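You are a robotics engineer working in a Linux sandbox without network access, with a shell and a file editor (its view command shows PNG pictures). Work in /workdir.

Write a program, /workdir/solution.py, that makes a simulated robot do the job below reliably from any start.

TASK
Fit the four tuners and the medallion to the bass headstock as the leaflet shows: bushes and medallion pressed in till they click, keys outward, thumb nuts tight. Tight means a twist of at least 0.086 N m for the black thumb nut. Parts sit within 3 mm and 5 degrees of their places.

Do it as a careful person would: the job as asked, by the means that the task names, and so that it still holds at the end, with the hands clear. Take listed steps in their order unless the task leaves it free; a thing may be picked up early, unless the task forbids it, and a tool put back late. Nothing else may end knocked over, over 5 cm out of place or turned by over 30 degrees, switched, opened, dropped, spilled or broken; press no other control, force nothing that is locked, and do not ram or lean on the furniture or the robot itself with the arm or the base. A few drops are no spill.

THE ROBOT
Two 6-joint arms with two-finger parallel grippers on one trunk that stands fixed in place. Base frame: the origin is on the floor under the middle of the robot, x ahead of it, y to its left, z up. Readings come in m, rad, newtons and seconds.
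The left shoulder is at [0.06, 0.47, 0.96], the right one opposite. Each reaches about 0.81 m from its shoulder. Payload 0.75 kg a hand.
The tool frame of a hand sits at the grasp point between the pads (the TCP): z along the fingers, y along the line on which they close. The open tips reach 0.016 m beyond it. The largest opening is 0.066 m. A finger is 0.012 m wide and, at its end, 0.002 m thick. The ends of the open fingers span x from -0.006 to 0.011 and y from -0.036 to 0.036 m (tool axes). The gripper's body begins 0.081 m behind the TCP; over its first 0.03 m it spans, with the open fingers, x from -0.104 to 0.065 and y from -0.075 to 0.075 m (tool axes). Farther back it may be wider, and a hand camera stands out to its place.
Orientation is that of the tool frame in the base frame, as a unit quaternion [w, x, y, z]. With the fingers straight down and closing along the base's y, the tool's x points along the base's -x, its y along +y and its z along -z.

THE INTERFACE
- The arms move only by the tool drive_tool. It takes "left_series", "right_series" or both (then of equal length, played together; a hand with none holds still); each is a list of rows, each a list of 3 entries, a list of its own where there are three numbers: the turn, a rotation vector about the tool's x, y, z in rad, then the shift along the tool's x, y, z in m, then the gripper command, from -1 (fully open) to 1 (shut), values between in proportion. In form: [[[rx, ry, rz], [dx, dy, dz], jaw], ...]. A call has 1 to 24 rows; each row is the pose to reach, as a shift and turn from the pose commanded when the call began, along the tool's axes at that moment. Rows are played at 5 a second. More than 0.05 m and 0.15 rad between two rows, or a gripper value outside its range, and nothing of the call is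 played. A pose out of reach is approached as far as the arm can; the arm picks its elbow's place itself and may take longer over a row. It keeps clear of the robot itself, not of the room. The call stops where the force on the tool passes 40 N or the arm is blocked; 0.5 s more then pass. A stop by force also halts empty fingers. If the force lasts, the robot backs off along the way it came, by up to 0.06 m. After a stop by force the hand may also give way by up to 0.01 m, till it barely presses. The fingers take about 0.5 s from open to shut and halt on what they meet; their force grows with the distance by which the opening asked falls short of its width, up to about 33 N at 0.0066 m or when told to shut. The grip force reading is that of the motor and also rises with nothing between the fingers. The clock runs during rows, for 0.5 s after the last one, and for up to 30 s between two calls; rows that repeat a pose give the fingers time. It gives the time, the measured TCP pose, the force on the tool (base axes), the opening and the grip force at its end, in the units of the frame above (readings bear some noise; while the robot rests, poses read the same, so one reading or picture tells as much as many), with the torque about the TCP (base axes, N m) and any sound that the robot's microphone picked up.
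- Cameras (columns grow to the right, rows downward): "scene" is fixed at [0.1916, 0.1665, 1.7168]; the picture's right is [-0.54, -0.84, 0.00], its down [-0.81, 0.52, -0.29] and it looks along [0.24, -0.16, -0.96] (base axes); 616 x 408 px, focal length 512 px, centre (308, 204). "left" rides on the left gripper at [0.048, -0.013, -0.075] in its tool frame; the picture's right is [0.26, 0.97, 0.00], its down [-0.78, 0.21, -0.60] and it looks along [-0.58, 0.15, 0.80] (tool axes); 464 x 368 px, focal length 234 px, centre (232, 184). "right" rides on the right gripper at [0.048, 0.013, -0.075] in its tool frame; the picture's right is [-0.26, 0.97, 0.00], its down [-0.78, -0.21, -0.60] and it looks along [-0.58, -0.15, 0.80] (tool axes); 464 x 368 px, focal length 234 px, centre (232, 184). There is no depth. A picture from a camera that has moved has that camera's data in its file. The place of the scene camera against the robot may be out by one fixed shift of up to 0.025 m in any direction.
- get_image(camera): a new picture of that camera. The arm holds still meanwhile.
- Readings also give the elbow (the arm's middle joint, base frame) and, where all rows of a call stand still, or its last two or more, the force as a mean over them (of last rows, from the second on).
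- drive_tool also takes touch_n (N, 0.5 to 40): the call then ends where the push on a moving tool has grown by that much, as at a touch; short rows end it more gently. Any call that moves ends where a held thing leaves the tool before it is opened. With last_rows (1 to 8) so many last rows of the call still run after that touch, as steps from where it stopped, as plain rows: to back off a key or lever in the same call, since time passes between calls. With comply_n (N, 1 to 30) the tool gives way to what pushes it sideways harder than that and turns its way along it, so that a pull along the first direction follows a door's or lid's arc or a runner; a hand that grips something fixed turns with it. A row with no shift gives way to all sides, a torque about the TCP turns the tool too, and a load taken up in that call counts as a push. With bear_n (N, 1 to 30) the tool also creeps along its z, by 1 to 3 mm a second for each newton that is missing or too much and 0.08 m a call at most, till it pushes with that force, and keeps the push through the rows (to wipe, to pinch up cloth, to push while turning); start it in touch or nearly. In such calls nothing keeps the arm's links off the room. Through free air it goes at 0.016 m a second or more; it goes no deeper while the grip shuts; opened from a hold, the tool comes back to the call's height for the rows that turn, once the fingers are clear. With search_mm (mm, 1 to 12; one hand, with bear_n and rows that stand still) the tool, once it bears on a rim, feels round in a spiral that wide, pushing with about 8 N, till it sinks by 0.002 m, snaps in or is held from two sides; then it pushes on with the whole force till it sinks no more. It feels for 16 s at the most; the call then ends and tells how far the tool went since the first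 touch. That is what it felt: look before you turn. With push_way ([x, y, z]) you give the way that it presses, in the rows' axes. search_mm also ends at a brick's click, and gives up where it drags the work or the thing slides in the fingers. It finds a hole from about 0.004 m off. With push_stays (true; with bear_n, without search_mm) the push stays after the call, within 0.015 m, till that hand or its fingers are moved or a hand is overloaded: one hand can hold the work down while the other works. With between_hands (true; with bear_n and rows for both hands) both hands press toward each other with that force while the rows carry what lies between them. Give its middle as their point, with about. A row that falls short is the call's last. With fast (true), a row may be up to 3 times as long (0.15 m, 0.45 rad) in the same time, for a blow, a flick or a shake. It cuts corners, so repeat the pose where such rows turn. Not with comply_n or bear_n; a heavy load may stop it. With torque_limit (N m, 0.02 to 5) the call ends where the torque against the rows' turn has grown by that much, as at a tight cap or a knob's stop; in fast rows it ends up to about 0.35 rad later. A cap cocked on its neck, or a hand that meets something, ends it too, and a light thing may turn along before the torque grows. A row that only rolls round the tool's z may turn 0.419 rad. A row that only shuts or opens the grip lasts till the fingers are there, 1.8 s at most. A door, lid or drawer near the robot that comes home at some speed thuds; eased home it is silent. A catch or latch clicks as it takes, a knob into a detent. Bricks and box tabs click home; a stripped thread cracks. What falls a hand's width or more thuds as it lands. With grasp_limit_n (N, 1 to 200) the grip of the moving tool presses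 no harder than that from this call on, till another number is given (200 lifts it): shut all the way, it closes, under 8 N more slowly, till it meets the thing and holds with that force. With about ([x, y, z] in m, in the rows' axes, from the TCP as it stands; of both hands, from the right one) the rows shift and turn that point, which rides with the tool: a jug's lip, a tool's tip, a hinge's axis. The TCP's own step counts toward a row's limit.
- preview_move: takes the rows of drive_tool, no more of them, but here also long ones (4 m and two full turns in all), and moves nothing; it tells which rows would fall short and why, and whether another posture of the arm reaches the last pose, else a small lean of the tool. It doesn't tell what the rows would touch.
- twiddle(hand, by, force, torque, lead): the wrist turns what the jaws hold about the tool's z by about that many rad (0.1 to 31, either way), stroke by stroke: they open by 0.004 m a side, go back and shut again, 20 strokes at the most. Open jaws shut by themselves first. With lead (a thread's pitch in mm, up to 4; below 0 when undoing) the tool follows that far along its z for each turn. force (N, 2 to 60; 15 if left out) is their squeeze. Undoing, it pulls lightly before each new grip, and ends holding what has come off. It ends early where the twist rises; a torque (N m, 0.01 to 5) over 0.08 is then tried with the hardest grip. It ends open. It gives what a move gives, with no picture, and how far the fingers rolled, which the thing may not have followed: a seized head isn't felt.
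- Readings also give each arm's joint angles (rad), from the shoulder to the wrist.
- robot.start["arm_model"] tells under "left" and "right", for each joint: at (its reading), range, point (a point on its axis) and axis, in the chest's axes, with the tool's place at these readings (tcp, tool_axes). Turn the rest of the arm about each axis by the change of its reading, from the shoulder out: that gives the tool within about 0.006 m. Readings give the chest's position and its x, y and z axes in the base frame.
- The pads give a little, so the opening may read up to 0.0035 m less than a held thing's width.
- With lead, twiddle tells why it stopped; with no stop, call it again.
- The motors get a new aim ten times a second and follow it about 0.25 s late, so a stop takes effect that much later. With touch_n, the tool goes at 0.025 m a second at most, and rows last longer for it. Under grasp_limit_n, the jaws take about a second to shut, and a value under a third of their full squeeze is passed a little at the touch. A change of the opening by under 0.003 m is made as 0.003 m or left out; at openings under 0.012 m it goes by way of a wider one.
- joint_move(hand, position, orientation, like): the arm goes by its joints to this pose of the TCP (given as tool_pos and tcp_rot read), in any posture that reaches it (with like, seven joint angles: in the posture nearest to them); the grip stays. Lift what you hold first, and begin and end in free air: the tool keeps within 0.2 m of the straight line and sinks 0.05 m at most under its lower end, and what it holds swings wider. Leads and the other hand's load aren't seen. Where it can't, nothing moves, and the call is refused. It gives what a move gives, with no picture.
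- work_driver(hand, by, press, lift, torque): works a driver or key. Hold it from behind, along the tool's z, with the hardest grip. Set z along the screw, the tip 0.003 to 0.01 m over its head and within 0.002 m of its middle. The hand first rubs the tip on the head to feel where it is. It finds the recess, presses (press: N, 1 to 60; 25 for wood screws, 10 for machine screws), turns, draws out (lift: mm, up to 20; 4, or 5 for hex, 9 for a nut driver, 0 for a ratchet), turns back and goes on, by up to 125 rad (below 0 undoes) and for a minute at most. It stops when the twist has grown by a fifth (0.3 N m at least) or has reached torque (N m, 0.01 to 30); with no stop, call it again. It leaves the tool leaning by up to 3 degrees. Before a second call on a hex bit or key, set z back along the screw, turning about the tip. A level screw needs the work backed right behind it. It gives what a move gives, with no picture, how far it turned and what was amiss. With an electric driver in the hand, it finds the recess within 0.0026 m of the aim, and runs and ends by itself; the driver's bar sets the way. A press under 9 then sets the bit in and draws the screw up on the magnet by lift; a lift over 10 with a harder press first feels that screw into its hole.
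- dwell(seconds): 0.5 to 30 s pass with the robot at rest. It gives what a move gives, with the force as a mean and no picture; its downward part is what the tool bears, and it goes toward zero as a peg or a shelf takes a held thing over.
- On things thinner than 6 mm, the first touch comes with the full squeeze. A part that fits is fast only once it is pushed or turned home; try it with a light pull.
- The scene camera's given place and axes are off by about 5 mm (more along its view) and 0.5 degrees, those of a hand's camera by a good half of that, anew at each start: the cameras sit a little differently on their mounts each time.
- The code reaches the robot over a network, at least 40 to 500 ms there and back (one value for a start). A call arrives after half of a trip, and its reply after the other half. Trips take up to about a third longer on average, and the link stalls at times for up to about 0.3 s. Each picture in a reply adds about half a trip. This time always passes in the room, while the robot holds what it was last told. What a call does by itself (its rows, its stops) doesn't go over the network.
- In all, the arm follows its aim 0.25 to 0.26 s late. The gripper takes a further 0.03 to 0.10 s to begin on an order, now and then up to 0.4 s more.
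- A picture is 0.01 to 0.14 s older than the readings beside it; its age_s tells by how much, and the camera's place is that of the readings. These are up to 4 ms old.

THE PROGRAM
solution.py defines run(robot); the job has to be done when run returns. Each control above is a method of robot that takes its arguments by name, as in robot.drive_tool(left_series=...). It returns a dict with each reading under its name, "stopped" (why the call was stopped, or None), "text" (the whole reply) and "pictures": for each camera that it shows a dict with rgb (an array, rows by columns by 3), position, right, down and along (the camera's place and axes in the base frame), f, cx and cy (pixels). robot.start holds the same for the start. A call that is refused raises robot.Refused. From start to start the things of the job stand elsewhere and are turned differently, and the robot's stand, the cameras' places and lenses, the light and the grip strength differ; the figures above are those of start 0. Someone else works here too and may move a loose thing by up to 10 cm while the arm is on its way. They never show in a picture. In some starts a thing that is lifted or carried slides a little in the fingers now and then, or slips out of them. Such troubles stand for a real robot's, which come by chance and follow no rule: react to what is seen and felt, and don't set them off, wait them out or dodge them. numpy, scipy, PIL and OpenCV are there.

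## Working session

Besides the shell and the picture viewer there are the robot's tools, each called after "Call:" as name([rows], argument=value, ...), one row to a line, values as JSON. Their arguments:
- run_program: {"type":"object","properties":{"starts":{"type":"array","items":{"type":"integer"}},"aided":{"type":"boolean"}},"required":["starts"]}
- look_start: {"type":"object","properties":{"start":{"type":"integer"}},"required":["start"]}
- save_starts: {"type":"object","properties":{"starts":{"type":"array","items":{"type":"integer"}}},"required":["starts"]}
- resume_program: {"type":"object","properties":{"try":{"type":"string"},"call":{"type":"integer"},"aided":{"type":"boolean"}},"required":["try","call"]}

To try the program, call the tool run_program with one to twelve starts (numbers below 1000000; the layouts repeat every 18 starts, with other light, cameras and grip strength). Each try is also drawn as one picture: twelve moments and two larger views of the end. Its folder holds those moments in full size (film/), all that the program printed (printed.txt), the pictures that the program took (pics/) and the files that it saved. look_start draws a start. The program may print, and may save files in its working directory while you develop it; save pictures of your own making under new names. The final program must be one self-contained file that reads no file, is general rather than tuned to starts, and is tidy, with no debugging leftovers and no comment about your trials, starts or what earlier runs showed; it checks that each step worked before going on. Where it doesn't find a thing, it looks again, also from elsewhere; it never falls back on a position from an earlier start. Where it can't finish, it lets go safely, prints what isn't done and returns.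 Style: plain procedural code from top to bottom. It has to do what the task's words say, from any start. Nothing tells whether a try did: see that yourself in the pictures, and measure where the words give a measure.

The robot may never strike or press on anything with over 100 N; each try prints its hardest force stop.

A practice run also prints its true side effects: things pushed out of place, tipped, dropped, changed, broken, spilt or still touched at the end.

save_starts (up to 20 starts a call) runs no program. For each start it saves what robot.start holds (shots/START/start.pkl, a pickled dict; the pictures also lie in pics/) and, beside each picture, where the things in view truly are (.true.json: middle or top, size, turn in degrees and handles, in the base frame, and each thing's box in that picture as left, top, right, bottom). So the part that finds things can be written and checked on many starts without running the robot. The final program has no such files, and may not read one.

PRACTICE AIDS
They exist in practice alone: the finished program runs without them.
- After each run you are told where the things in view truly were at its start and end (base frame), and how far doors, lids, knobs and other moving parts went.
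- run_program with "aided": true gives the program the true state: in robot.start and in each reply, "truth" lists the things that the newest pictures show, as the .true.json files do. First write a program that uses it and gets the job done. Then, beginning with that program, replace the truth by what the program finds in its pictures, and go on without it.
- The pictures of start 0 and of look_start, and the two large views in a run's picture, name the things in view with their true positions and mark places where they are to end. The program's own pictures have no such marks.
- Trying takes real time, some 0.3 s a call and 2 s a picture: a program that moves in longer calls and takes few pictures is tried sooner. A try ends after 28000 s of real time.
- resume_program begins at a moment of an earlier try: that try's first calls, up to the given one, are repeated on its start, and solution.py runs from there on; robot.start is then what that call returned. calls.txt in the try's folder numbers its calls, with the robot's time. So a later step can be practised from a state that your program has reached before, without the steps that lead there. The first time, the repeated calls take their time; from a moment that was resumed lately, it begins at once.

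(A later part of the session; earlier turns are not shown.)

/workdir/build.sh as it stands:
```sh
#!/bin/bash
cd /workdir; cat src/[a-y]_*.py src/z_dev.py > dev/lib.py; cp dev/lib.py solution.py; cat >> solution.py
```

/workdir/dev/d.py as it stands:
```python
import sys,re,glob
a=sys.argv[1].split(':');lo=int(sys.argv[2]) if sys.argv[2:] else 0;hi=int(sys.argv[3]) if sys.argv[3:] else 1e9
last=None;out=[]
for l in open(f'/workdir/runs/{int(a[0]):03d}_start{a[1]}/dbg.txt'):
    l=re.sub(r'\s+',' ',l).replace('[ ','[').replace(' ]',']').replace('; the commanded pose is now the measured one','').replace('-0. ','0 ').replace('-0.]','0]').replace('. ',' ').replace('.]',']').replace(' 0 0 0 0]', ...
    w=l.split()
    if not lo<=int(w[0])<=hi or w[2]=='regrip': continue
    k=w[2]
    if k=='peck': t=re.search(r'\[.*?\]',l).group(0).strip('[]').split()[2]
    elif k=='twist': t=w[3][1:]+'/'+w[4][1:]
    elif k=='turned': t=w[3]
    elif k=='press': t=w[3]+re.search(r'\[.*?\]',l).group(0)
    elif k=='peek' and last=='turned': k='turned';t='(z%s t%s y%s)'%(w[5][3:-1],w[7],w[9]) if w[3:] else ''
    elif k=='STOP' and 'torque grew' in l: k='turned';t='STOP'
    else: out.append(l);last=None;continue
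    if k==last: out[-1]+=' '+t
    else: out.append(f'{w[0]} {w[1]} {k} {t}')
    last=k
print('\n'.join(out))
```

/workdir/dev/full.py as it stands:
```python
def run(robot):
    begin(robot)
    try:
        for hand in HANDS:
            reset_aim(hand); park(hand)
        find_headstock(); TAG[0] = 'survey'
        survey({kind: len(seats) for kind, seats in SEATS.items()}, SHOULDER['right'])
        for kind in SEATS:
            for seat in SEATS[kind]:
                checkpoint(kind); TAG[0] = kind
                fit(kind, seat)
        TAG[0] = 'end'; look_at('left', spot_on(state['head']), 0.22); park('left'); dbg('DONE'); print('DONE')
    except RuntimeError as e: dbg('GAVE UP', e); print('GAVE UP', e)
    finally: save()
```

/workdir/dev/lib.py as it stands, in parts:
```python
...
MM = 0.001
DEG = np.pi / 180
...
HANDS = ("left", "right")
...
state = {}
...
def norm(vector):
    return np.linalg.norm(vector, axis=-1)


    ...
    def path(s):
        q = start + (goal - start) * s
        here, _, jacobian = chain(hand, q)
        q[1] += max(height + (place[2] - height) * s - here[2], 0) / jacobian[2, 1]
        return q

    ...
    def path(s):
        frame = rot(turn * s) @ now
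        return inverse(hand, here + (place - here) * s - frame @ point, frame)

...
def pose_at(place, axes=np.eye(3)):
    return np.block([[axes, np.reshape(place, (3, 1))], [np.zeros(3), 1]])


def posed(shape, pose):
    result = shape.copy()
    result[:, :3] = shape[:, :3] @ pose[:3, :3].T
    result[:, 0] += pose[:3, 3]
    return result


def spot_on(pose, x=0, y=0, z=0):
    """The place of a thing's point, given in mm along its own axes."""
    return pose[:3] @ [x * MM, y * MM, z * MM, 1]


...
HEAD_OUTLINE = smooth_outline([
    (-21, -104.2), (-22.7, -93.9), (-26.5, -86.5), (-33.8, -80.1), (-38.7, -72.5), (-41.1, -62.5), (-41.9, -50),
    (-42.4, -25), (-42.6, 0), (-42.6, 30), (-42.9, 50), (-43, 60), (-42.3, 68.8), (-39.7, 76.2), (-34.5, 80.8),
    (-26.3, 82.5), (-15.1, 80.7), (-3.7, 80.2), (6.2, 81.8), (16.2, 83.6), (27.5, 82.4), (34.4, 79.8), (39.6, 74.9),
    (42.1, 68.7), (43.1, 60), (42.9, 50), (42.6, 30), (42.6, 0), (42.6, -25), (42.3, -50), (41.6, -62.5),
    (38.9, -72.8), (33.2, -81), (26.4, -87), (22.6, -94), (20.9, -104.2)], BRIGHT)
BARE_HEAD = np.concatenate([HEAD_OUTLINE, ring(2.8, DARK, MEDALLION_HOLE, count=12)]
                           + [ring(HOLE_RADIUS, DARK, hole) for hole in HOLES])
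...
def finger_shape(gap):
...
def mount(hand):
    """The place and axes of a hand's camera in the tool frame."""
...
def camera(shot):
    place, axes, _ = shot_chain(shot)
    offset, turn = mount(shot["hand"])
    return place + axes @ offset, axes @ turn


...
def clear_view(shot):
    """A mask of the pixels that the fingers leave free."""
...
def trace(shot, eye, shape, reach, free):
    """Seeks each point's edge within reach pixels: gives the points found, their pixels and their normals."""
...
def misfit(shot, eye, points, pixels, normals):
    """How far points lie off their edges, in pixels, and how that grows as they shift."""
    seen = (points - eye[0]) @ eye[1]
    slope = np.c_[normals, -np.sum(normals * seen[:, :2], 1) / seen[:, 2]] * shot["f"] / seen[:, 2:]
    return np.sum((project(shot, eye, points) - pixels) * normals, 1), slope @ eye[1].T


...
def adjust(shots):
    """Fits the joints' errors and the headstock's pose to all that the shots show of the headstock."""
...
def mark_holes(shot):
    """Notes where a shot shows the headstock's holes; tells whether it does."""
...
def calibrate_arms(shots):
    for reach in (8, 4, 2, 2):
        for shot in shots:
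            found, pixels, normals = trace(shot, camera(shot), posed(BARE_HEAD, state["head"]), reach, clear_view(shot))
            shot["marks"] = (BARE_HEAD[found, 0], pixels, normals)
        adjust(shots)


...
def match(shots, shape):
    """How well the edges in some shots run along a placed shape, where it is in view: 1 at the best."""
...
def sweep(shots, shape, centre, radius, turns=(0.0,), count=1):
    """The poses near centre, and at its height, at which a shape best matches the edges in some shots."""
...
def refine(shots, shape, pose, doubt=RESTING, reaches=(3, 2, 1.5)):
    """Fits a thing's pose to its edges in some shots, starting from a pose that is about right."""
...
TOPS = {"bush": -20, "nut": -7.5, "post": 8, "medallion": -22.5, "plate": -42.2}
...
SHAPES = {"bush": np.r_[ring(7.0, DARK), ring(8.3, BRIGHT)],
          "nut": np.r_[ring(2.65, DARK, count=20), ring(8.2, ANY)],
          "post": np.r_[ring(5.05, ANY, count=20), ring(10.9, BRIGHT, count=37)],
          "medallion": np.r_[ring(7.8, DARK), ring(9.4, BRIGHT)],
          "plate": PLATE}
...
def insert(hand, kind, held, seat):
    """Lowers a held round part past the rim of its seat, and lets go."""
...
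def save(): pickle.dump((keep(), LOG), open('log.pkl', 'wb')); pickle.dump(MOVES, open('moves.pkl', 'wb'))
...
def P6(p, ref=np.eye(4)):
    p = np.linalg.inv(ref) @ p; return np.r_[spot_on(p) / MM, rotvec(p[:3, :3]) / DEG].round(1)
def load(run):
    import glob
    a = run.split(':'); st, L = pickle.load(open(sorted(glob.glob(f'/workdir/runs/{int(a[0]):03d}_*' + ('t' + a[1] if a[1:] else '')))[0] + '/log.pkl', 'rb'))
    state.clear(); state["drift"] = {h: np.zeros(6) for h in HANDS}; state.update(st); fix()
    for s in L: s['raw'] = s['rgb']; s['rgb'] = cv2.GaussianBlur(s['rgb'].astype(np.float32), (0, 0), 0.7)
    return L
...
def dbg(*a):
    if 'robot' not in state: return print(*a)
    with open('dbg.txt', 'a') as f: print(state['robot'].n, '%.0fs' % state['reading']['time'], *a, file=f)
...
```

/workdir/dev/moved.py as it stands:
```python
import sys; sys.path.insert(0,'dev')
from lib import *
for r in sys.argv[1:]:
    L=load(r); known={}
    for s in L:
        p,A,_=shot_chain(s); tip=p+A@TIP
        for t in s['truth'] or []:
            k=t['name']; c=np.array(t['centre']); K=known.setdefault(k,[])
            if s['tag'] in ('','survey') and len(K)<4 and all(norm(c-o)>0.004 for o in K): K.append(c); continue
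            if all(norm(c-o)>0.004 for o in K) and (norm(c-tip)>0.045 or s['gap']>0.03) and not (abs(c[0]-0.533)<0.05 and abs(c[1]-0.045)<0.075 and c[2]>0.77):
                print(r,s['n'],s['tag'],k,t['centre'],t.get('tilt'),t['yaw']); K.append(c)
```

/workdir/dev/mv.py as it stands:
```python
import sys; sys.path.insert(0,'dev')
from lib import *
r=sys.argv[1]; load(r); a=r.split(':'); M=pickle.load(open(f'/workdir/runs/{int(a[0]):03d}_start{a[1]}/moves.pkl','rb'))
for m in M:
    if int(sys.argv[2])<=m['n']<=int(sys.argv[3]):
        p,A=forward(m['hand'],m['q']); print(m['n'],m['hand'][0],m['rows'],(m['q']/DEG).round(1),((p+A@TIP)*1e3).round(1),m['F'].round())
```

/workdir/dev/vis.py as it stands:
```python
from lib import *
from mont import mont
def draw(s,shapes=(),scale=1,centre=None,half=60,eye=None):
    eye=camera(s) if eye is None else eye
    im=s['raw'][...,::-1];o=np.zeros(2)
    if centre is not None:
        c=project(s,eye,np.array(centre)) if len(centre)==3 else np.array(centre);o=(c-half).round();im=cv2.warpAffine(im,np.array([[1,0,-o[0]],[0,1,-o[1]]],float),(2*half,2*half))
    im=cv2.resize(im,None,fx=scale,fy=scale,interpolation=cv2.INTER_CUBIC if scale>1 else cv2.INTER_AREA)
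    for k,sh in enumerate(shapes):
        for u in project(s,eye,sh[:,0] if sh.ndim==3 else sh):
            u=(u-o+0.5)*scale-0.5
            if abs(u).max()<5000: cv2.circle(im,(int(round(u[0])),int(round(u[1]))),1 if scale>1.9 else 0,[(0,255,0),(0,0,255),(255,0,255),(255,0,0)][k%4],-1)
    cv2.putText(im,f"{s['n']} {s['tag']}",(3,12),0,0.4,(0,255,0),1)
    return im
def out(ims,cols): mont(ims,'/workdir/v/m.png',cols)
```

```bash
cd /workdir; python dev/mv.py 39:2 331 338 | tr -s ' '; python - <<'E'
import pickle,glob,numpy as np
np.set_printoptions(precision=1,suppress=True,linewidth=200)
for f in sorted(glob.glob('/workdir/runs/039_start2/ck_*'),key=lambda f:int(f.split('_')[-1][:-4])): print(f[-8:],pickle.load(open(f,'rb'))['drift']['left']*1e3)
M=pickle.load(open('/workdir/runs/039_start2/moves.pkl','rb'))
for m in M:
    if m['hand']=='left' and (m['n']%20==0 or 331<=m['n']<=338) and m['n']<345: print(m['n'],m['rows'],(m['q']-m['a'])*1e3, 'dq',(m['q']-m['q0'])*1e3 if m['n']>330 else '')
E
grep -h CAL runs/039*/dbg.txt | tr -s ' ' | cut -c1-150; python dev/d.py 39:2 84 255 | grep -E "over| at |held" | cut -c1-60
```

```text
331 l 12 [ -48.8 24.1 105. -13. 28.3 -147.5] [369.3 80.2 824.8] [ 3. -3. -1.]
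332 l 7 [ -41.2 47.2 60.1 -9.3 50.4 -157.1] [517.7 32.3 835.4] [-2. 4. -2.]
333 l 5 [ -41.2 49.9 60.9 -10.3 46.9 -155.9] [517.8 30.8 805.1] [ 5. -3. -1.]
335 l 3 [ -41.2 49.9 60.9 -9.4 47.6 -156.6] [517. 33.5 804.1] [ 3. -4. -4.]
336 l 3 [ -41.5 49.9 60.9 -8.9 47.4 -157.2] [516.6 32.3 804.5] [ 6. -4. -3.]
337 l 3 [ -41.6 49.8 61.3 -8.4 47.2 -157.6] [516. 33.4 802.8] [ 9. -7. -4.]
338 l 3 [ -41.7 49.8 61.2 -7.8 47.1 -158. ] [517.1 33.3 803.4] [-2. 2. -2.]
k_80.pkl [ 3.2 -0.2  0.7 -2.8 -1.3  3.9]
_157.pkl [ 1.1  0.8 -1.8  0.8  1.1  3.1]
_301.pkl [  4.9 -73.7 -63.4  -8.4 -29.3  16.7]
100 3 [ 1.5 15.1  7.8  5.8  3.1 -8.3] dq 
120 4 [ 0.7 21.4 11.3 -0.6  0.1  4.9] dq 
140 2 [-1.8 38.2  8.5 -1.7  2.7  2.2] dq 
180 3 [ 1.7 16.4  5.4 -4.1  3.4  4.4] dq 
200 3 [-2.2 20.3  6.1 -0.9  7.6  0.9] dq 
220 23 [  3.5 -69.3 -28.  -11.7 -46.6  16.2] dq 
240 16 [  3.9 -65.3 -24.6  -8.4 -41.7  15.5] dq 
260 10 [  5.  -62.6 -39.6 -10.1 -39.   17.9] dq 
280 4 [  4.8 -75.2 -16.   -9.9 -51.6  19.3] dq 
320 4 [ 13.4 -59.6 -22.5  42.6 -64.8  -4.4] dq 
331 12 [  7.5 -59.6  -9.5  31.3 -85.2   4.1] dq [  -2.5 -166.7    6.   138.4  134.1 -139.9]
332 7 [  7.8 -61.3 -32.7   8.9 -43.6  12. ] dq [ 132.3  402.7 -783.9   64.3  384.8 -167.6]
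333 5 [  7.5 -58.3 -37.9   3.2 -39.7  17.8] dq [ -0.   47.9  14.6 -16.  -60.7  21.4]
335 3 [  9.1 -47.  -36.7   7.  -39.1  11. ] dq [ -0.6  -0.1  -0.8  14.3  12.9 -12.9]
336 3 [  5.5 -49.8 -35.6  13.6 -42.    7.6] dq [-4.2 -0.7  0.3  8.9 -3.5 -9.4]
337 3 [  7.8 -49.7 -28.8   7.1 -45.3  12.3] dq [-1.9 -1.3  7.   9.9 -3.9 -8.1]
338 3 [  8.3 -49.5 -37.5  10.3 -37.3  12.2] dq [-1.4  0.  -1.7  9.4 -2.9 -5.8]
340 3 [  6.7 -48.1 -35.2  12.1 -44.9   5.2] dq [ -3.   -0.6   0.6  13.4   5.4 -16. ]
53 88s CAL [2.7 8.8 2.7 0. 0. 1. ] [0.43 0.34 0.3 0.32 0.18 0.2 0.26 0.14 0.18 0.12 0.13 0.13 0.1 0.13 0.17 0.22 0.21] [ 2.11 -1.02 1.09 -2.54 0.84 -4
53 87s CAL [ 1.7 -2.4 6.4 0. 0. -0.9] [0.14 0.15 0.21 0.21 0.22 0.21 0.2 0.26 0.29 0.34 0.22 0.2 0.21 0.16 0.17 0.15 0.17] [-2.3 -0.05 -0.62 5.14 -1.3
53 95s CAL [6. 6.5 1.2 0. 0. 0.9] [0.41 0.26 0.22 0.26 0.14 0.17 0.2 0.16 0.16 0.18 0.14 0.14 0.15 0.12 0.14 0.14 0.15] [ 0.52 0.06 -0.33 0.65 0.23 -1
53 89s CAL [-4.5 2.7 4.9 0. 0. -0.1] [0.19 0.14 0.1 0.14 0.15 0.14 0.15 0.16 0.16 0.15 0.16 0.18 0.21 0.23 0.27 0.32 0.28] [ 0.3 -0.49 0.06 -0.05 2.07
53 85s CAL [-0.8 -6.7 3. 0. 0. -0.5] [0.19 0.17 0.2 0.23 0.57 0.22 0.28 0.31 0.67 0.15 0.14 0.17 0.24 0.19 0.21 0.26 0.3 0.29] [-0.3 -0.1 -0.24 -1.12 
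53 84s CAL [-3.1 6.2 1.7 0. 0. 0.7] [0.12 0.13 0.11 0.14 0.14 0.16 0.14 0.18 0.19 0.15 0.13 0.12 0.11 0.12 0.14 0.15 0.14] [ 1. 0.25 -0.35 -0.14 3.42 
53 89s CAL [3.1 2.7 3.4 0. 0. 0.5] [0.17 0.15 0.17 0.14 0.19 0.18 0.16 0.23 0.27 0.17 0.15 0.12 0.1 0.09 0.13 0.14 0.13] [ 0.82 -0.1 -0.36 -1.17 0.59 
53 85s CAL [-2.5 -4.7 -1.6 0. 0. -0.7] [0.31 0.21 0.19 0.18 0.1 0.16 0.22 0.13 0.17 0.16 0.13 0.12 0.12 0.11 0.16 0.18 0.15] [-1.07 0.43 -0.26 1.49 -0
53 104s CAL [ 0.8 1.6 19.5 0. 0. 1.1] [0.74 0.44 0.52 0.45 0.36 0.15 0.2 0.29 0.64 0.16 0.16 0.16 0.16 0.19 0.21 0.29 0.25] [-0.99 -1.77 0.31 2.7 -0.0
53 100s CAL [ 5.7 -4.2 0.8 0. 0. -0.3] [0.32 0.25 0.22 0.25 0.14 0.16 0.22 0.17 0.15 0.13 0.15 0.14 0.12 0.13 0.21 0.21 0.21] [-0.01 0.11 -0.43 -1.12 
53 105s CAL [ 1.8 -2. 4.1 0. 0. -0.1] [0.16 0.12 0.13 0.13 0.18 0.12 0.19 0.19 0.25 0.19 0.19 0.21 0.23 0.28 0.25 0.31] [ 0.47 -0.21 -0.49 -1.88 0.07 
53 92s CAL [-0.5 -3.9 0.6 0. 0. -0.7] [0.14 0.12 0.12 0.11 0.14 0.16 0.14 0.21 0.21 0.25 0.23 0.14 0.13 0.1 0.12 0.13 0.14] [-1.23 0.34 -0.25 2.23 -1.
102 211s at [-0.2 -0.3 0] F [-2 -1 -1] gap 0.0339
105 216s held [-0.2 -1.1 68.4] F [-1 -1 -2] gap 0.0163
134 254s over [0.4 -0.1 1.7] F [5 0 -1] gap 0.0102
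150 277s over [-0.4 -0.1 2.2] F [-2 0 -1] gap 0.013
180 315s at [0 -0.6 0.4] F [2 0 -1] gap 0.0338
183 320s held [-0.4 -0.4 68] F [1 0 -2] gap 0.0165
207 353s over [0.2 -0.3 1.3] F [-1 0 -1] gap 0.0099
230 432s over [18.4 1.2 53.9] F [16 1 0] gap 0.0131
248 487s over [10.6 1.5 39] F [1 0 -1] gap 0.0104
```

```bash
cd /workdir; python - <<'E'
import pickle,glob,numpy as np
np.set_printoptions(precision=0,suppress=True,linewidth=200)
M=pickle.load(open('/workdir/runs/039_start2/moves.pkl','rb'))
for m in M:
    if 207<=m['n']<=222: print(m['n'],m['rows'],'%.1f'%m['t'],(m['q']-m['a'])*1e3, 'dq',(m['q']-m['q0'])*1e3,m['F'])
E
python dev/d.py 39:2 207 222 | cut -c1-200; cat > dev/x.py <<'E'
def run(robot):
    print(robot.start['text']); print(robot.start.keys())
E
./build.sh < dev/x.py
```

```text
207 3 352.8 [ 1. 26.  3. -0.  3. -0.] dq [-0.  1.  0. -3.  1.  0.] [-0.  0. -1.]
208 4 354.4 [ 2.  6.  5. -0. -3.  2.] dq [ 1. -1.  4. -0. -6.  2.] [ 5. -3.  3.]
209 4 356.1 [ 3. -6. -4. -3. -6.  2.] dq [ 1.  1. -0. -1.  2. -0.] [-6.  5. 10.]
210 4 357.7 [  4. -22. -13.  -4. -12.   2.] dq [ 0.  1.  1.  0. -1.  0.] [ 7. -5. 18.]
211 4 359.4 [  4. -39. -21.  -8. -19.   5.] dq [ 1. -1.  2. -1. -2.  3.] [ 9. -5. 25.]
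212 4 361.5 [  6. -54. -49. -14. -39.  18.] dq [  2.  -5. -21.  -5. -18.  12.] [-0. -0. -3.]
213 2 362.9 [  5. -56. -20.  -8. -40.  13.] dq [  0. -92.  -0.  -4. -18.  -6.] [ 6. -5. -3.]
215 4 365.3 [  6. -76.   2. -34. -65.  37.] dq [  23. -253.  434. -120. -310.  118.] [ 2. -0. -2.]
217 9 368.7 [  6. -67. -26. -13. -42.  18.] dq [ -24.  242. -434.  116.  304. -114.] [-4.  3. -2.]
219 24 375.4 [  4. -74. -10. -11. -52.  14.] dq [  2.   6. -13. -11.  43.  -0.] [-3.  2. -2.]
220 23 381.2 [  4. -69. -28. -12. -47.  16.] dq [  1.  14. -29.  -7.  17.   4.] [ 4. -2. -1.]
221 23 386.9 [  4. -72. -13. -14. -54.  16.] dq [  1.  12. -12.  -2.  24.  -2.] [ 5. -4. -1.]
222 22 392.3 [  4. -66. -27. -13. -42.  19.] dq [  1.  14. -25.  -1.  22.   3.] [ 7. -5. -0.]
207 353s over [0.2 -0.3 1.3] F [-1 0 -1] gap 0.0099
208 354s press 1[0.4 0.7 0.7] 6[-0.1 1.1 -0.1] 12[-0.3 1.4 -1.1] 18[-0.5 1.6 -1.3] 22[10 2.3 10.4]
214 363s peek [0.554, 0.088, 0.781] tilt 0 yaw -86.0
216 365s head [-0.3 -0.1 0.1 0 0 0.2]
```

Call:
resume_program(try="039_start2", call=212)

```text
start 2: the program ran to its end; ended at 362 s after 0 calls; force stops 0; side effects: none; picture: runs/040_start2/film.png
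truly, at the start (base frame, m): tuner plate middle [0.46, 0.117, 0.746], turned -120.0 degrees; geared string post middle [0.441, -0.069, 0.769], turned -90.0 degrees; tuner plate middle [0.453, 0.282, 0.746], turned -59.0 degrees; geared string post middle [0.441, -0.123, 0.769], turned -90.0 degrees; tuner plate middle [0.574, 0.203, 0.746], turned -89.0 degrees; geared string post middle [0.441, -0.177, 0.769], turned -90.0 degrees; tuner plate middle [0.614, 0.334, 0.746], turned -62.0 degrees; geared string post middle [0.441, -0.231, 0.769], turned -90.0 degrees; brass bush middle [0.361, 0.18, 0.757], turned -90.0 degrees; black thumb nut middle [0.361, -0.07, 0.766], turned -90.0 degrees; brass bush middle [0.354, 0.115, 0.757], turned -93.0 degrees; black thumb nut middle [0.361, -0.12, 0.766], turned -90.0 degrees; brass bush middle [0.361, 0.08, 0.757], turned -90.0 degrees; black thumb nut middle [0.361, -0.17, 0.766], turned -90.0 degrees; brass bush middle [0.361, 0.03, 0.757], turned -90.0 degrees; black thumb nut middle [0.361, -0.22, 0.766], turned -90.0 degrees
truly, at the end (base frame, m): tuner plate middle [0.46, 0.117, 0.746], turned -120.0 degrees; geared string post middle [0.441, -0.069, 0.769], turned -90.0 degrees; tuner plate middle [0.453, 0.282, 0.746], turned -59.0 degrees; geared string post middle [0.441, -0.123, 0.769], turned -90.0 degrees; tuner plate middle [0.574, 0.203, 0.746], turned -89.0 degrees; geared string post middle [0.441, -0.177, 0.769], turned -90.0 degrees; tuner plate middle [0.614, 0.334, 0.746], turned -62.0 degrees; geared string post middle [0.441, -0.231, 0.769], turned -90.0 degrees; brass bush middle [0.512, 0.108, 0.78], turned -93.0 degrees; black thumb nut middle [0.361, -0.07, 0.766], turned -90.0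 degrees; brass bush middle [0.554, 0.088, 0.781], turned -86.0 degrees; black thumb nut middle [0.361, -0.12, 0.766], turned -90.0 degrees; brass bush middle [0.361, 0.08, 0.757], turned -90.0 degrees; black thumb nut middle [0.361, -0.17, 0.766], turned -90.0 degrees; brass bush middle [0.361, 0.03, 0.757], turned -90.0 degrees; black thumb nut middle [0.361, -0.22, 0.766], turned -90.0 degrees
time: 361.5
left_tool_pos: [0.5617, 0.0908, 0.8102]
left_tcp_rot: [0.062, 0.876, -0.457, 0.14]
left_wrist_force: [0.0, -0.2, -1.4]
left_mean force: [3.98, -3.18, -1.94]
left_ft_torque: [-0.08, -0.16, 0.02]
left_finger_gap: 0.0099
left_finger_force: 0.1
left_joint angles: [0.621, 0.97, 0.0, 0.871, 0.098, 1.005, 2.759]
left_elbow: [0.289, 0.3058, 1.08]
right_tool_pos: [0.3978, -0.3284, 0.9817]
right_tcp_rot: [-0.037, 0.943, 0.322, 0.078]
right_wrist_force: [0.1, 0.3, 0.6]
right_mean force: [0.06, -0.05, 0.15]
right_ft_torque: [-0.01, -0.02, -0.03]
right_finger_gap: 0.0659
right_finger_force: 0.0
right_joint angles: [0.36, -0.044, 0.0, 1.897, 0.077, 1.129, 2.815]
right_elbow: [0.1031, -0.454, 1.2619]
left joints allow a turn about the tool's z of: [5.76, -0.175]
chest position: [0.0001, 0.0, 0.96]
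chest axes: [[1.0, 0.0, 0.0], [0.0, 1.0, 0.0], [0.0, 0.0, 1.0]]
dict_keys(['stopped', 'text', 'time', 'left_tool_pos', 'left_tcp_rot', 'left_wrist_force', 'left_mean force', 'left_ft_torque', 'left_finger_gap', 'left_finger_force', 'left_joint angles', 'left_elbow', 'right_tool_pos', 'right_tcp_rot', 'right_wrist_force', 'right_mean force', 'right_ft_torque', 'right_finger_gap', 'right_finger_force', 'right_joint angles', 'right_elbow', "left joints allow a turn about the tool's z of", 'chest position', 'chest axes', 'pictures', 'arm_model'])
```

```bash
cd /workdir; ./build.sh < dev/full.py; cat > dev/t3.py <<'E'
import sys; sys.path.insert(0,'dev')
from vis import *
ims=[]
for r in sys.argv[1:]:
    L=load(r); C=[s for s in L if s['tag']=='' and s['gap']>0.06]
    print(r,[(state['errors'][h][6:9]/MM).round(1) for h in HANDS]); o=[]
    for s in C:
        p=refine([s],BARE_HEAD,state['head'],np.repeat([0.02,0.1],3),(8,5,3,2,2,2)); m=posed(BARE_HEAD,p)
        found,pix,nor=trace(s,camera(s),m,2,clear_view(s)); e=misfit(s,camera(s),m[found,0],pix,nor)[0]; hole=(np.arange(len(m))>=len(HEAD_OUTLINE))[found]
        o.append('%d%s %.2f/%.2f/%.2f'%(s['n'],s['hand'][0],np.median(abs(e)),np.median(e[~hole]),np.median(e[hole])))
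    print(' '.join(o))
    if r==sys.argv[1]:
        ims+=[draw(s,[posed(BARE_HEAD,state['head'])],2,spot_on(state['head']),115) for s in C[:2]]
        s=[s for s in L if s['hand']=='left' and s['gap']<0.03][0]; ims+=[draw(s,[finger_shape(s['gap'])],2,(232,220),115,mount('left'))]
out(ims,3)
E
python dev/t3.py 39:17 39:1 39:9
```

```text
39:17 [array([ 1.8, -2.1, -2.7]), array([1.7, 2.3, 2.2])]
6l 0.48/0.36/0.36 8l 0.37/0.52/0.04 10l 0.57/0.67/0.00 12l 0.65/1.05/-0.03 14l 0.25/0.32/-0.14 16l 0.17/1.75/-0.12 18l 0.20/1.95/-0.16 20l 0.16/1.76/-0.10 22l 0.47/1.02/-0.18 27l 0.59/0.18/0.20 32r 0.18/2.04/0.02 34r 0.16/1.90/-0.06 36r 0.15/-0.04/-0.13 38r 0.34/0.22/-0.21 40r 0.15/1.89/-0.10 42r 0.19/1.58/-0.10 44r 0.21/1.68/-0.13 46r 0.29/1.30/-0.23 48r 0.25/1.83/-0.19 53r 0.76/-0.29/0.56
39:1 [array([-3.1,  1.1,  8.1]), array([-0.1, -0. , -0. ])]
6l 0.43/0.63/0.43 8l 0.30/0.11/0.34 10l 0.26/0.76/0.26 12l 0.26/0.06/0.26 14l 0.17/1.67/0.09 16l 0.19/0.34/0.10 18l 0.25/0.12/0.26 20l 0.15/-0.06/0.06 22l 0.17/0.22/0.10 27l 0.57/-0.81/0.25 32r 0.12/0.75/0.03 34r 0.13/0.54/0.02 36r 0.13/0.79/-0.04 38r 0.26/-0.32/-0.11 40r 0.09/0.25/-0.05 42r 0.13/2.01/-0.09 44r 0.17/0.75/-0.10 46r 0.21/0.65/-0.17 48r 0.21/0.74/-0.17 53r 0.77/-0.09/0.03
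39:9 [array([ 1.3, -0.7,  1.3]), array([3.3, 2.5, 0.8])]
6l 0.13/-1.92/0.06 8l 0.12/0.24/0.03 10l 0.13/-1.69/-0.08 12l 0.11/0.40/-0.07 14l 0.14/2.02/-0.11 16l 0.15/0.51/-0.11 18l 0.14/0.43/-0.08 20l 0.20/-0.05/-0.21 22l 0.22/0.37/-0.19 27l 0.18/-1.29/0.02 32r 0.25/0.40/0.23 34r 0.22/0.27/0.21 36r 0.13/1.23/0.06 38r 0.10/nan/0.01 40r 0.14/0.93/0.08 42r 0.10/nan/0.01 44r 0.13/0.58/0.04 46r 0.12/nan/-0.06 48r 0.12/nan/-0.06 53r 0.46/-0.70/0.12
numpy/_core/fromnumeric.py:3860: RuntimeWarning: Mean of empty slice.
  return _methods._mean(a, axis=axis, dtype=dtype,
numpy/_core/_methods.py:144: RuntimeWarning: invalid value encountered in scalar divide
  ret = ret.dtype.type(ret / rcount)
```

View /workdir/v/m.png

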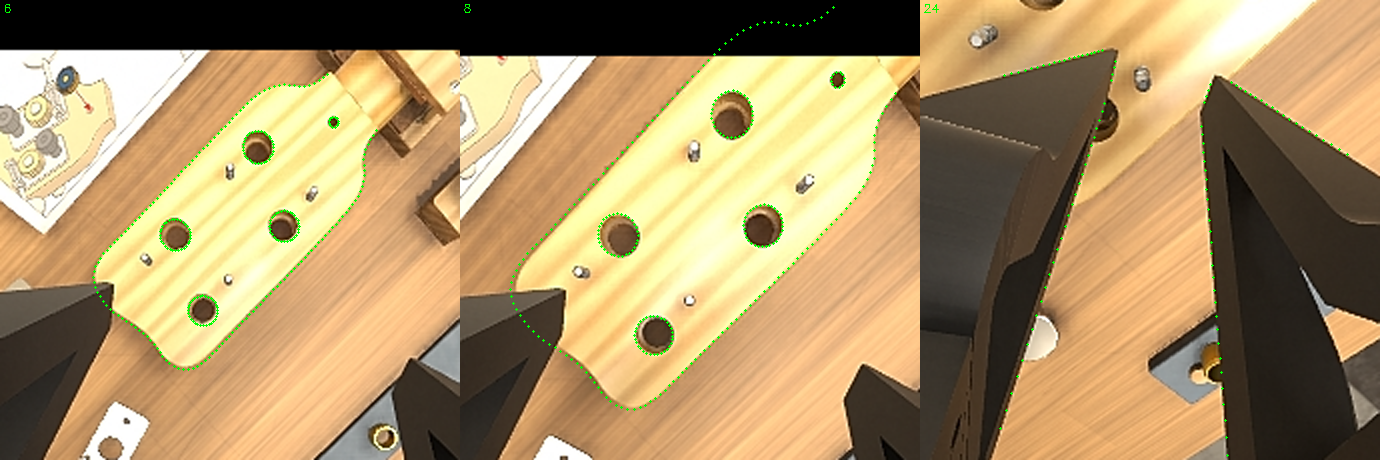

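```bash
cd /workdir; cat > dev/t3.py <<'E'
import sys; sys.path.insert(0,'dev')
from vis import *
import lib, copy
good=HEAD_OUTLINE.copy(); good[:,1:3]*=-1
holes=BARE_HEAD[len(good):]
RES=[]
for r in sys.argv[1:]:
    L=load(r); C=[s for s in L if s['tag']=='' and s['gap']>0.06 and s['n'] not in (27,53) and mark_holes(s)]
    adjust(C); base=copy.deepcopy((state['errors'],state['head'],[s['slack'] for s in C])); o=[]
    for name,shape in (('holes',holes),('both',np.r_[good,holes])):
        state['errors'],state['head'],sl=copy.deepcopy(base)
        for s,x in zip(C,sl): s['slack']=x
        lib.BARE_HEAD=shape; calibrate_arms(C)
        E=[]
        for s in L:
            if s['tag'] in('survey',) and s['n']<120:
                for k,xy in [('nut',(-172,-133-50*i)) for i in range(4)]+[('bush',(np.array(t['centre'][:2])-[0.533,0.063])*1e3) for t in s['truth'] if 'bush' in t['name']]:
                    p=pose_at(spot_on(state['head'],*xy,TOPS[k]))
                    if norm((spot_on(p)-camera(s)[0])[:2])<0.1:
                        f=refine([s],SHAPES[k],sweep([s],SHAPES[k],spot_on(p),0.008)[0])
                        if match([s],posed(SHAPES[k],f))>0.7: E.append(norm(spot_on(f)-spot_on(p))/MM)
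        o.append('%s z%.1f miss %.2f slack %.3f xy %.1f'%(name,P6(state['head'])[2]-784,np.mean([np.median(abs(s['miss'])) for s in C]),np.std([s['slack'] for s in C])/DEG,np.mean(E)))
        if name=='holes':
            for s in C:
                m=posed(good,state['head']); f,pix,nor=trace(s,camera(s),m,3,clear_view(s)); e,sl=misfit(s,camera(s),m[f,0],pix,nor)
                ray=m[f,0]-camera(s)[0]
                RES+=list(zip(np.nonzero(f)[0],-e/np.sum(sl*m[f,1],1)/MM,np.sum(ray*m[f,1],1)/-ray[:,2]))
    print(r,' | '.join(o))
R=np.array(RES); np.save('v/res.npy',R)
for lo in np.arange(-0.8,0.8,0.2):
    k=(R[:,2]>=lo)&(R[:,2]<lo+0.2); print('%.1f'%lo,k.sum(),np.percentile(R[k,1],[10,50,90]) if k.any() else '')
E
python dev/t3.py 39:17 39:1 39:9 39:2 39:3 39:10 39:11 39:12 39:13 39:14 39:15 39:16
```

```text
39:17 holes z2.9 miss 0.19 slack 0.041 xy 0.7 | both z2.2 miss 0.18 slack 0.053 xy 1.1
39:1 holes z1.1 miss 0.20 slack 0.040 xy 1.4 | both z5.3 miss 0.20 slack 0.045 xy 1.6
39:9 holes z0.3 miss 0.15 slack 0.026 xy 0.7 | both z1.0 miss 0.18 slack 0.052 xy 1.4
39:2 holes z0.0 miss 0.18 slack 0.027 xy 0.4 | both z2.6 miss 0.19 slack 0.047 xy 0.8
39:3 holes z4.0 miss 0.18 slack 0.034 xy 1.0 | both z4.6 miss 0.17 slack 0.043 xy 1.1
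39:10 holes z4.8 miss 0.19 slack 0.025 xy 1.1 | both z4.4 miss 0.20 slack 0.043 xy 1.5
39:11 holes z0.5 miss 0.18 slack 0.034 xy 0.7 | both z3.2 miss 0.19 slack 0.057 xy 1.0
39:12 holes z4.1 miss 0.18 slack 0.031 xy 0.6 | both z4.6 miss 0.19 slack 0.042 xy 1.1
39:13 holes z2.2 miss 0.21 slack 0.029 xy 0.9 | both z2.3 miss 0.19 slack 0.042 xy 1.2
39:14 holes z1.6 miss 0.14 slack 0.033 xy 1.0 | both z2.9 miss 0.16 slack 0.045 xy 0.8
39:15 holes z3.4 miss 0.15 slack 0.029 xy 1.0 | both z4.0 miss 0.17 slack 0.040 xy 1.5
39:16 holes z-1.4 miss 0.17 slack 0.031 xy 1.6 | both z0.7 miss 0.18 slack 0.060 xy 2.7
-0.8 0 
-0.6 0 
-0.4 0 
-0.2 2025 [0.04 0.4  0.9 ]
-0.0 5967 [-0.14  0.21  0.54]
0.2 8713 [-0.44 -0.11  0.18]
0.4 4221 [-0.46 -0.18  0.23]
0.6 651 [-0.35 -0.    0.33]
```

```bash
cd /workdir; cat > dev/pn.py <<'E'
import sys,re,glob,numpy as np
np.set_printoptions(precision=2,suppress=True,linewidth=200)
R={}
for d in sorted(sum([glob.glob(f'/workdir/runs/{int(a):03d}_*') for a in sys.argv[1:]],[])):
    L=open(d+'/dbg.txt').read().split('\n')
    for i,l in enumerate(L):
        w=l.split()
        if w[2:3]==['CHECKPOINT']: kind=w[3]; neg=True
        if w[2:3]==['FETCH']: neg=False
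        if w[2:3]==['placed']:
            v=[float(x) for x in re.findall(r'-?\d+\.\d*',L[i-1])]
            R.setdefault((kind,neg),[]).append([v[-1],np.hypot(*v[:2]),v[2],int(w[3]),int(d.split('start')[1]),int(w[0])])
for k in sorted(R):
    v=np.array(R[k]); print(k,len(v),'score',np.percentile(v[:,0],[0,5,50,95,100]),'' if k[1] else ('xy',np.percentile(v[:,1],[50,95,100]),'z',np.percentile(v[:,2],[0,5,50,95,100])),'col %.2f'%(v[:,3]>0).mean(), v[np.argsort(v[:,0]*(-1 if k[1] else 1))[:3],4:].astype(int).tolist())
E
python dev/pn.py 39 | sed 's/array//g'; grep -h -B1 "GONE plate\|plate has been" runs/039_start{3,11,12,13}/dbg.txt | tr -s ' '; grep -h swing runs/039*/dbg.txt | sed -E 's/.*swing //; s/truth.*tilt/t/; s/yaw.*//' | tr -s ' ' | tr '\n' '|'; echo; python dev/d.py 39:15 455 500 | cut -c1-150
```

```text
('bush', False) 50 score [0.43 0.63 0.85 0.88 0.89] ('xy', ([0.55, 2.42, 3.42]), 'z', ([-2.2 , -0.95,  0.5 ,  1.92,  5.2 ])) col 0.00 [[17, 439], [17, 281], [2, 778]]
('bush', True) 44 score [0.5  0.53 0.58 0.64 0.65]  col 0.00 [[16, 143], [11, 160], [16, 261]]
('medallion', False) 9 score [0.89 0.89 0.91 0.93 0.93] ('xy', ([0.61, 0.83, 0.89]), 'z', ([0.  , 0.08, 0.8 , 1.54, 1.7 ])) col 1.00 [[11, 1650], [3, 1563], [13, 1534]]
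('medallion', True) 9 score [0.04 0.04 0.06 0.1  0.11]  col 0.00 [[10, 1465], [13, 1491], [3, 1527]]
('nut', False) 36 score [0.64 0.67 0.73 0.77 0.77] ('xy', ([0.22, 0.58, 0.72]), 'z', ([4.2 , 4.78, 5.9 , 6.72, 7.  ])) col 1.00 [[3, 979], [3, 697], [11, 666]]
('nut', True) 36 score [0.12 0.15 0.23 0.27 0.27]  col 0.03 [[10, 650], [10, 792], [11, 1162]]
('plate', False) 42 score [0.37 0.43 0.81 0.87 0.88] ('xy', ([0.44, 1.04, 2.1 ]), 'z', ([-4.6 , -1.49,  0.05,  0.9 ,  1.2 ])) col 1.00 [[17, 939], [17, 841], [12, 396]]
('plate', True) 46 score [0.3  0.33 0.36 0.42 0.43]  col 1.00 [[10, 545], [11, 529], [12, 531]]
('post', False) 38 score [0.42 0.51 0.61 0.7  0.74] ('xy', ([0.64, 1.06, 2.5 ]), 'z', ([-2.7 , -2.43, -1.65,  1.39,  2.6 ])) col 0.84 [[14, 1463], [12, 1554], [14, 1542]]
('post', True) 36 score [0.37 0.38 0.42 0.46 0.49]  col 0.00 [[12, 1361], [12, 1527], [3, 1263]]
446 737s sight3 [ 3.6 -0.8 -0.8 -0. 0. -9.9] 0.06
446 737s GONE plate [0.48 0.18 0.75]
--
396 572s sight3 [-5.2 -4.2 -0.5 -0. -0. 6.1] 0.09
396 572s GONE plate [0.43 0.28 0.74]
--
387 527s sight1 [-6.9 -0.3 0. 0. 0. 9.5] 0.04
387 527s MISHAP the plate has been moved
--
487 632s sight3 [ 0.8 7.8 -6.1 0. -0. -1.9] 0.1
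487 632s GONE plate [0.6 0.2 0.74]
[-0.8 -1.5 0.6] 0.41 t 1 |[-2. 0. -2.2] 0.48 t 1 |[ 0. -3. 0.2] 0.45 t 0 |[-1.2 1.5 -1. ] 0.5 t 1 |[1.2 0. 1.4] 0.44 t 2 |[ 1.2 0. -1. ] 0.48 t 2 |[ 0.8 -1.5 3.8] 0.48 t 4 |[ 0.8 -3. -3.8] 0.42 t 0 |[-0.4 -1.5 6.2] 0.42 t 5 |[-2.4 0. 2.2] 0.41 t 2 |[-0.8 0. 0.2] 0.39 t 1 |[-1.6 3. -2.2] 0.49 t 1 |[-2. 3. 2.6] 0.51 t 3 |[-2. 3. 0.2] 0.55 t 1 |[ 0. 1.5 -1. ] 0.39 t 0 |[-0.8 3. 1.8] 0.36 t 3 |[-2.8 3. 3. ] 0.38 t 2 |[ 0. 3. -5.8] 0.48 t 6 |[0.4 0. 0.6] 0.46 t 1 |[-1.6 0. 0.6] 0.55 t 0 |[ 0. 0. -1.8] 0.5 t 1 |[-2. 3. -1.8] 0.34 t 1 |[-1.6 3. -3.4] 0.38 t 2 |[ 0. 1.5 -0.2] 0.39 t 1 |[ 0.4 1.5 -3.8] 0.48 t 1 |[0. 1.5 4.2] 0.47 t 4 |[-0.4 0. -0.6] 0.46 t 1 |[0. 1.5 0.2] 0.54 t 1 |[ 0.4 -1.5 0.6] 0.47 t 0 |[ 0. -1.5 -1.4] 0.49 t 1 |[-0.4 -1.5 3. ] 0.44 t 3 |[ 0. 0. -0.2] 0.46 t 1 |[-1.2 3. 0.2] 0.43 t 1 |[-0.8 -1.5 1.4] 0.39 t 1 |[-1.2 1.5 -1.8] 0.47 t 2 |[-2. 1.5 4.6] 0.41 t 3 |[ 0.8 -3. -3. ] 0.48 t 1 |[-2.8 -1.5 -1. ] 0.43 t 2 |[ 0. -1.5 0.2] 0.44 t 1 |[-1.2 1.5 4.2] 0.45 t 3 |[ 0.4 0. -1.8] 0.52 t 1 |[-0.4 1.5 1. ] 0.49 t 1 |[ 0. 0. -1.] 0.42 t 2 |[-1.6 3. 1.8] 0.48 t 0 |[ 0. 3. -1.4] 0.41 t 2 |[-0.8 1.5 0.6] 0.52 t 1 |
455 624s peck -5.6
456 624s hold [0.2 -0.1 -0.1 -0.3 -0.4 -0.4] 0.85 tilt 1.3 gap 0.0085 [0.578, 0.018, 0.8] tilt 1 yaw 90.0
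457 626s peck 2.2 -1.4 -5
460 628s peek [0.578, 0.017, 0.79] tilt 0 yaw 90.0
465 639s STOP stopped in row 23 (left hand): the arm was blocked (hand on something outside)
465 639s MISHAP stopped in row 23 (left hand): the arm was blocked (hand on something outside)
474 651s head [0.2 0 -0.1 0 0 0]
474 651s sight3 [-0.2 0.2 0.3 0 0 0.3] 0.81
474 651s placed 3 [0.578, 0.018, 0.79] tilt 0 yaw 90.0
475 654s CHECKPOINT plate
482 660s head [0.7 0.6 -0.1 0 0 0.4]
482 660s sight3 [0.2 0.1 -0.6 0 0 -0.5] 0.42
482 660s placed 3 [0.445, 0.088, 0.746] tilt 0 yaw -90.0
489 667s sight3 [-0.7 -0.4 -0.3 0 0 0.2] 0.95
489 667s FETCH plate [3.7 134.8 -42.5 0 0 -173.7] -0.38
494 681s sight1 [0.2 0 0 0 0 -0.4] 0.93
499 688s at [0 0 0.1] F [-6 1 0] gap 0.0197
```

```bash
cd /workdir; python dev/mv.py 39:15 459 470 | tr -s ' '; python dev/moved.py 39:3 39:11 39:12 39:13 39:15 39:17 | grep -v "coil\|jumper\|pole"; python dev/d.py 39:12 1535 1556 | cut -c1-170;  python dev/d.py 39:14 1448 1465 | cut -c1-170; python dev/d.py 39:17 590 650 | cut -c1-170
```

```text
459 l 3 [-51.1 61.6 45.3 34.3 49.8 108.7] [557.3 4.9 794.9] [ 0. -1. -0.]
461 l 1 [-51.1 61.6 45.3 34.3 50. 108.7] [557.2 5.2 794.8] [-0. 1. -0.]
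462 l 4 [-51. 59.2 45.6 33.1 52.1 110.4] [556.4 8.2 816. ] [ 7. -8. -2.]
465 l 42 [-45. 55.6 50.3 12.6 56.8 -8.5] [534.3 51. 795.5] [ 2. -2. -0.]
466 l 1 [-45. 55.6 50.3 12.6 56.8 -8.5] [534.3 51. 795.6] [ 3. -4. -0.]
467 l 4 [-45. 53.4 49.8 12.3 59.6 -7.9] [533. 52.6 819.5] [ 5. -6. -1.]
468 l 24 [ -41.3 52.8 51.8 -9.6 52.4 -157.3] [531.1 16.9 823.8] [-1. 3. -1.]
469 l 3 [ -40.5 52.7 51. -9.6 52.6 -157.4] [539.3 21. 829.2] [-0. 0. 0.]
39:3 127 bush tuner plate [0.444, 0.119, 0.746] 0 -68.0
39:11 101 bush tuner plate [0.425, 0.336, 0.746] 0 -102.0
39:12 387 plate tuner plate [0.375, 0.413, 0.746] 0 -105.0
39:13 483 plate tuner plate [0.507, 0.174, 0.746] 0 -76.0
39:17 506 bush tuner leaflet [0.722, -0.061, 0.873] 0 -89.0
39:17 837 plate tuner plate [0.454, 0.219, 0.746] 0 -63.0
39:17 935 plate tuner plate [0.462, 0.225, 0.746] 0 -55.0
1535 2322s sight3 [1 -0.3 -2.7 0 0 0] 0.82
1535 2322s FETCH post right lean 32
1538 2326s sight1 [0.1 0.1] 0.8
1540 2329s at [0.4 0 0.7] F [0 0 -2] gap 0.034
1542 2330s hold [0.1 0.8] 0.79 tilt 0.0 gap 0.0211 [0.441, -0.176, 0.769] tilt 0 yaw -90.0
1545 2334s STOP stopped in row 5 (right hand): the held thing left the tool
1545 2334s MISHAP stopped in row 5 (right hand): the held thing left the tool
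1554 2343s head [0.3 0 -0.1 0 0 0]
1554 2343s sight3 [1.8 -0.2 0.2 0 0 0.1] 0.43
1554 2343s placed 0 [0.554, 0.088, 0.772] tilt 0 yaw -75.0
1450 2057s at [0.3 0.1 -0.2] F [0 -1 0] gap 0.0336
1452 2058s hold [-0.2 -0.1] 0.8 tilt 0.0 gap 0.0212 [0.441, -0.177, 0.769] tilt 0 yaw -90.0
1455 2062s STOP stopped in row 6 (right hand): the held thing left the tool
1455 2062s MISHAP stopped in row 6 (right hand): the held thing left the tool
1463 2069s head [0.2 0.1]
1463 2069s sight3 [2.4 0.7 -0.7 0 0 -0.7] 0.42
1463 2069s placed 0 [0.554, 0.088, 0.772] tilt 0 yaw -66.0
595 990s head [0.8 -0.8 -0.4 0 0 0]
595 990s sight3 [-0.5 0.5 0.5 0 0 -1.1] 0.87
595 990s placed 0 [0.554, 0.018, 0.781] tilt 0 yaw -79.0
597 992s head [0.6 -0.7 -0.2 0 0 0.3]
610 1012s over [0.1 0.1 2.1] F [0 -1 -2] gap 0.0094
611 1014s press 1[-0.4 -0.4 0.4] 6[-0.7 1 -1.5]
615 1020s STOP stopped in row 3 (left hand): the force on the tool passed its limit at 40 N (the readings are from after the stop)
615 1020s press 12[-0.7 0 0]
618 1022s peek [0.554, 0.018, 0.78] tilt 0 yaw -65.0
619 1024s CHECKPOINT plate
626 1032s head [2.1 -0.2 0.1 0 0 0]
626 1032s sight3 [-0.2 -0.6 -3.4 0 0 0.7] 0.39
626 1032s placed 3 [0.581, 0.215, 0.746] tilt 0 yaw -95.0
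```

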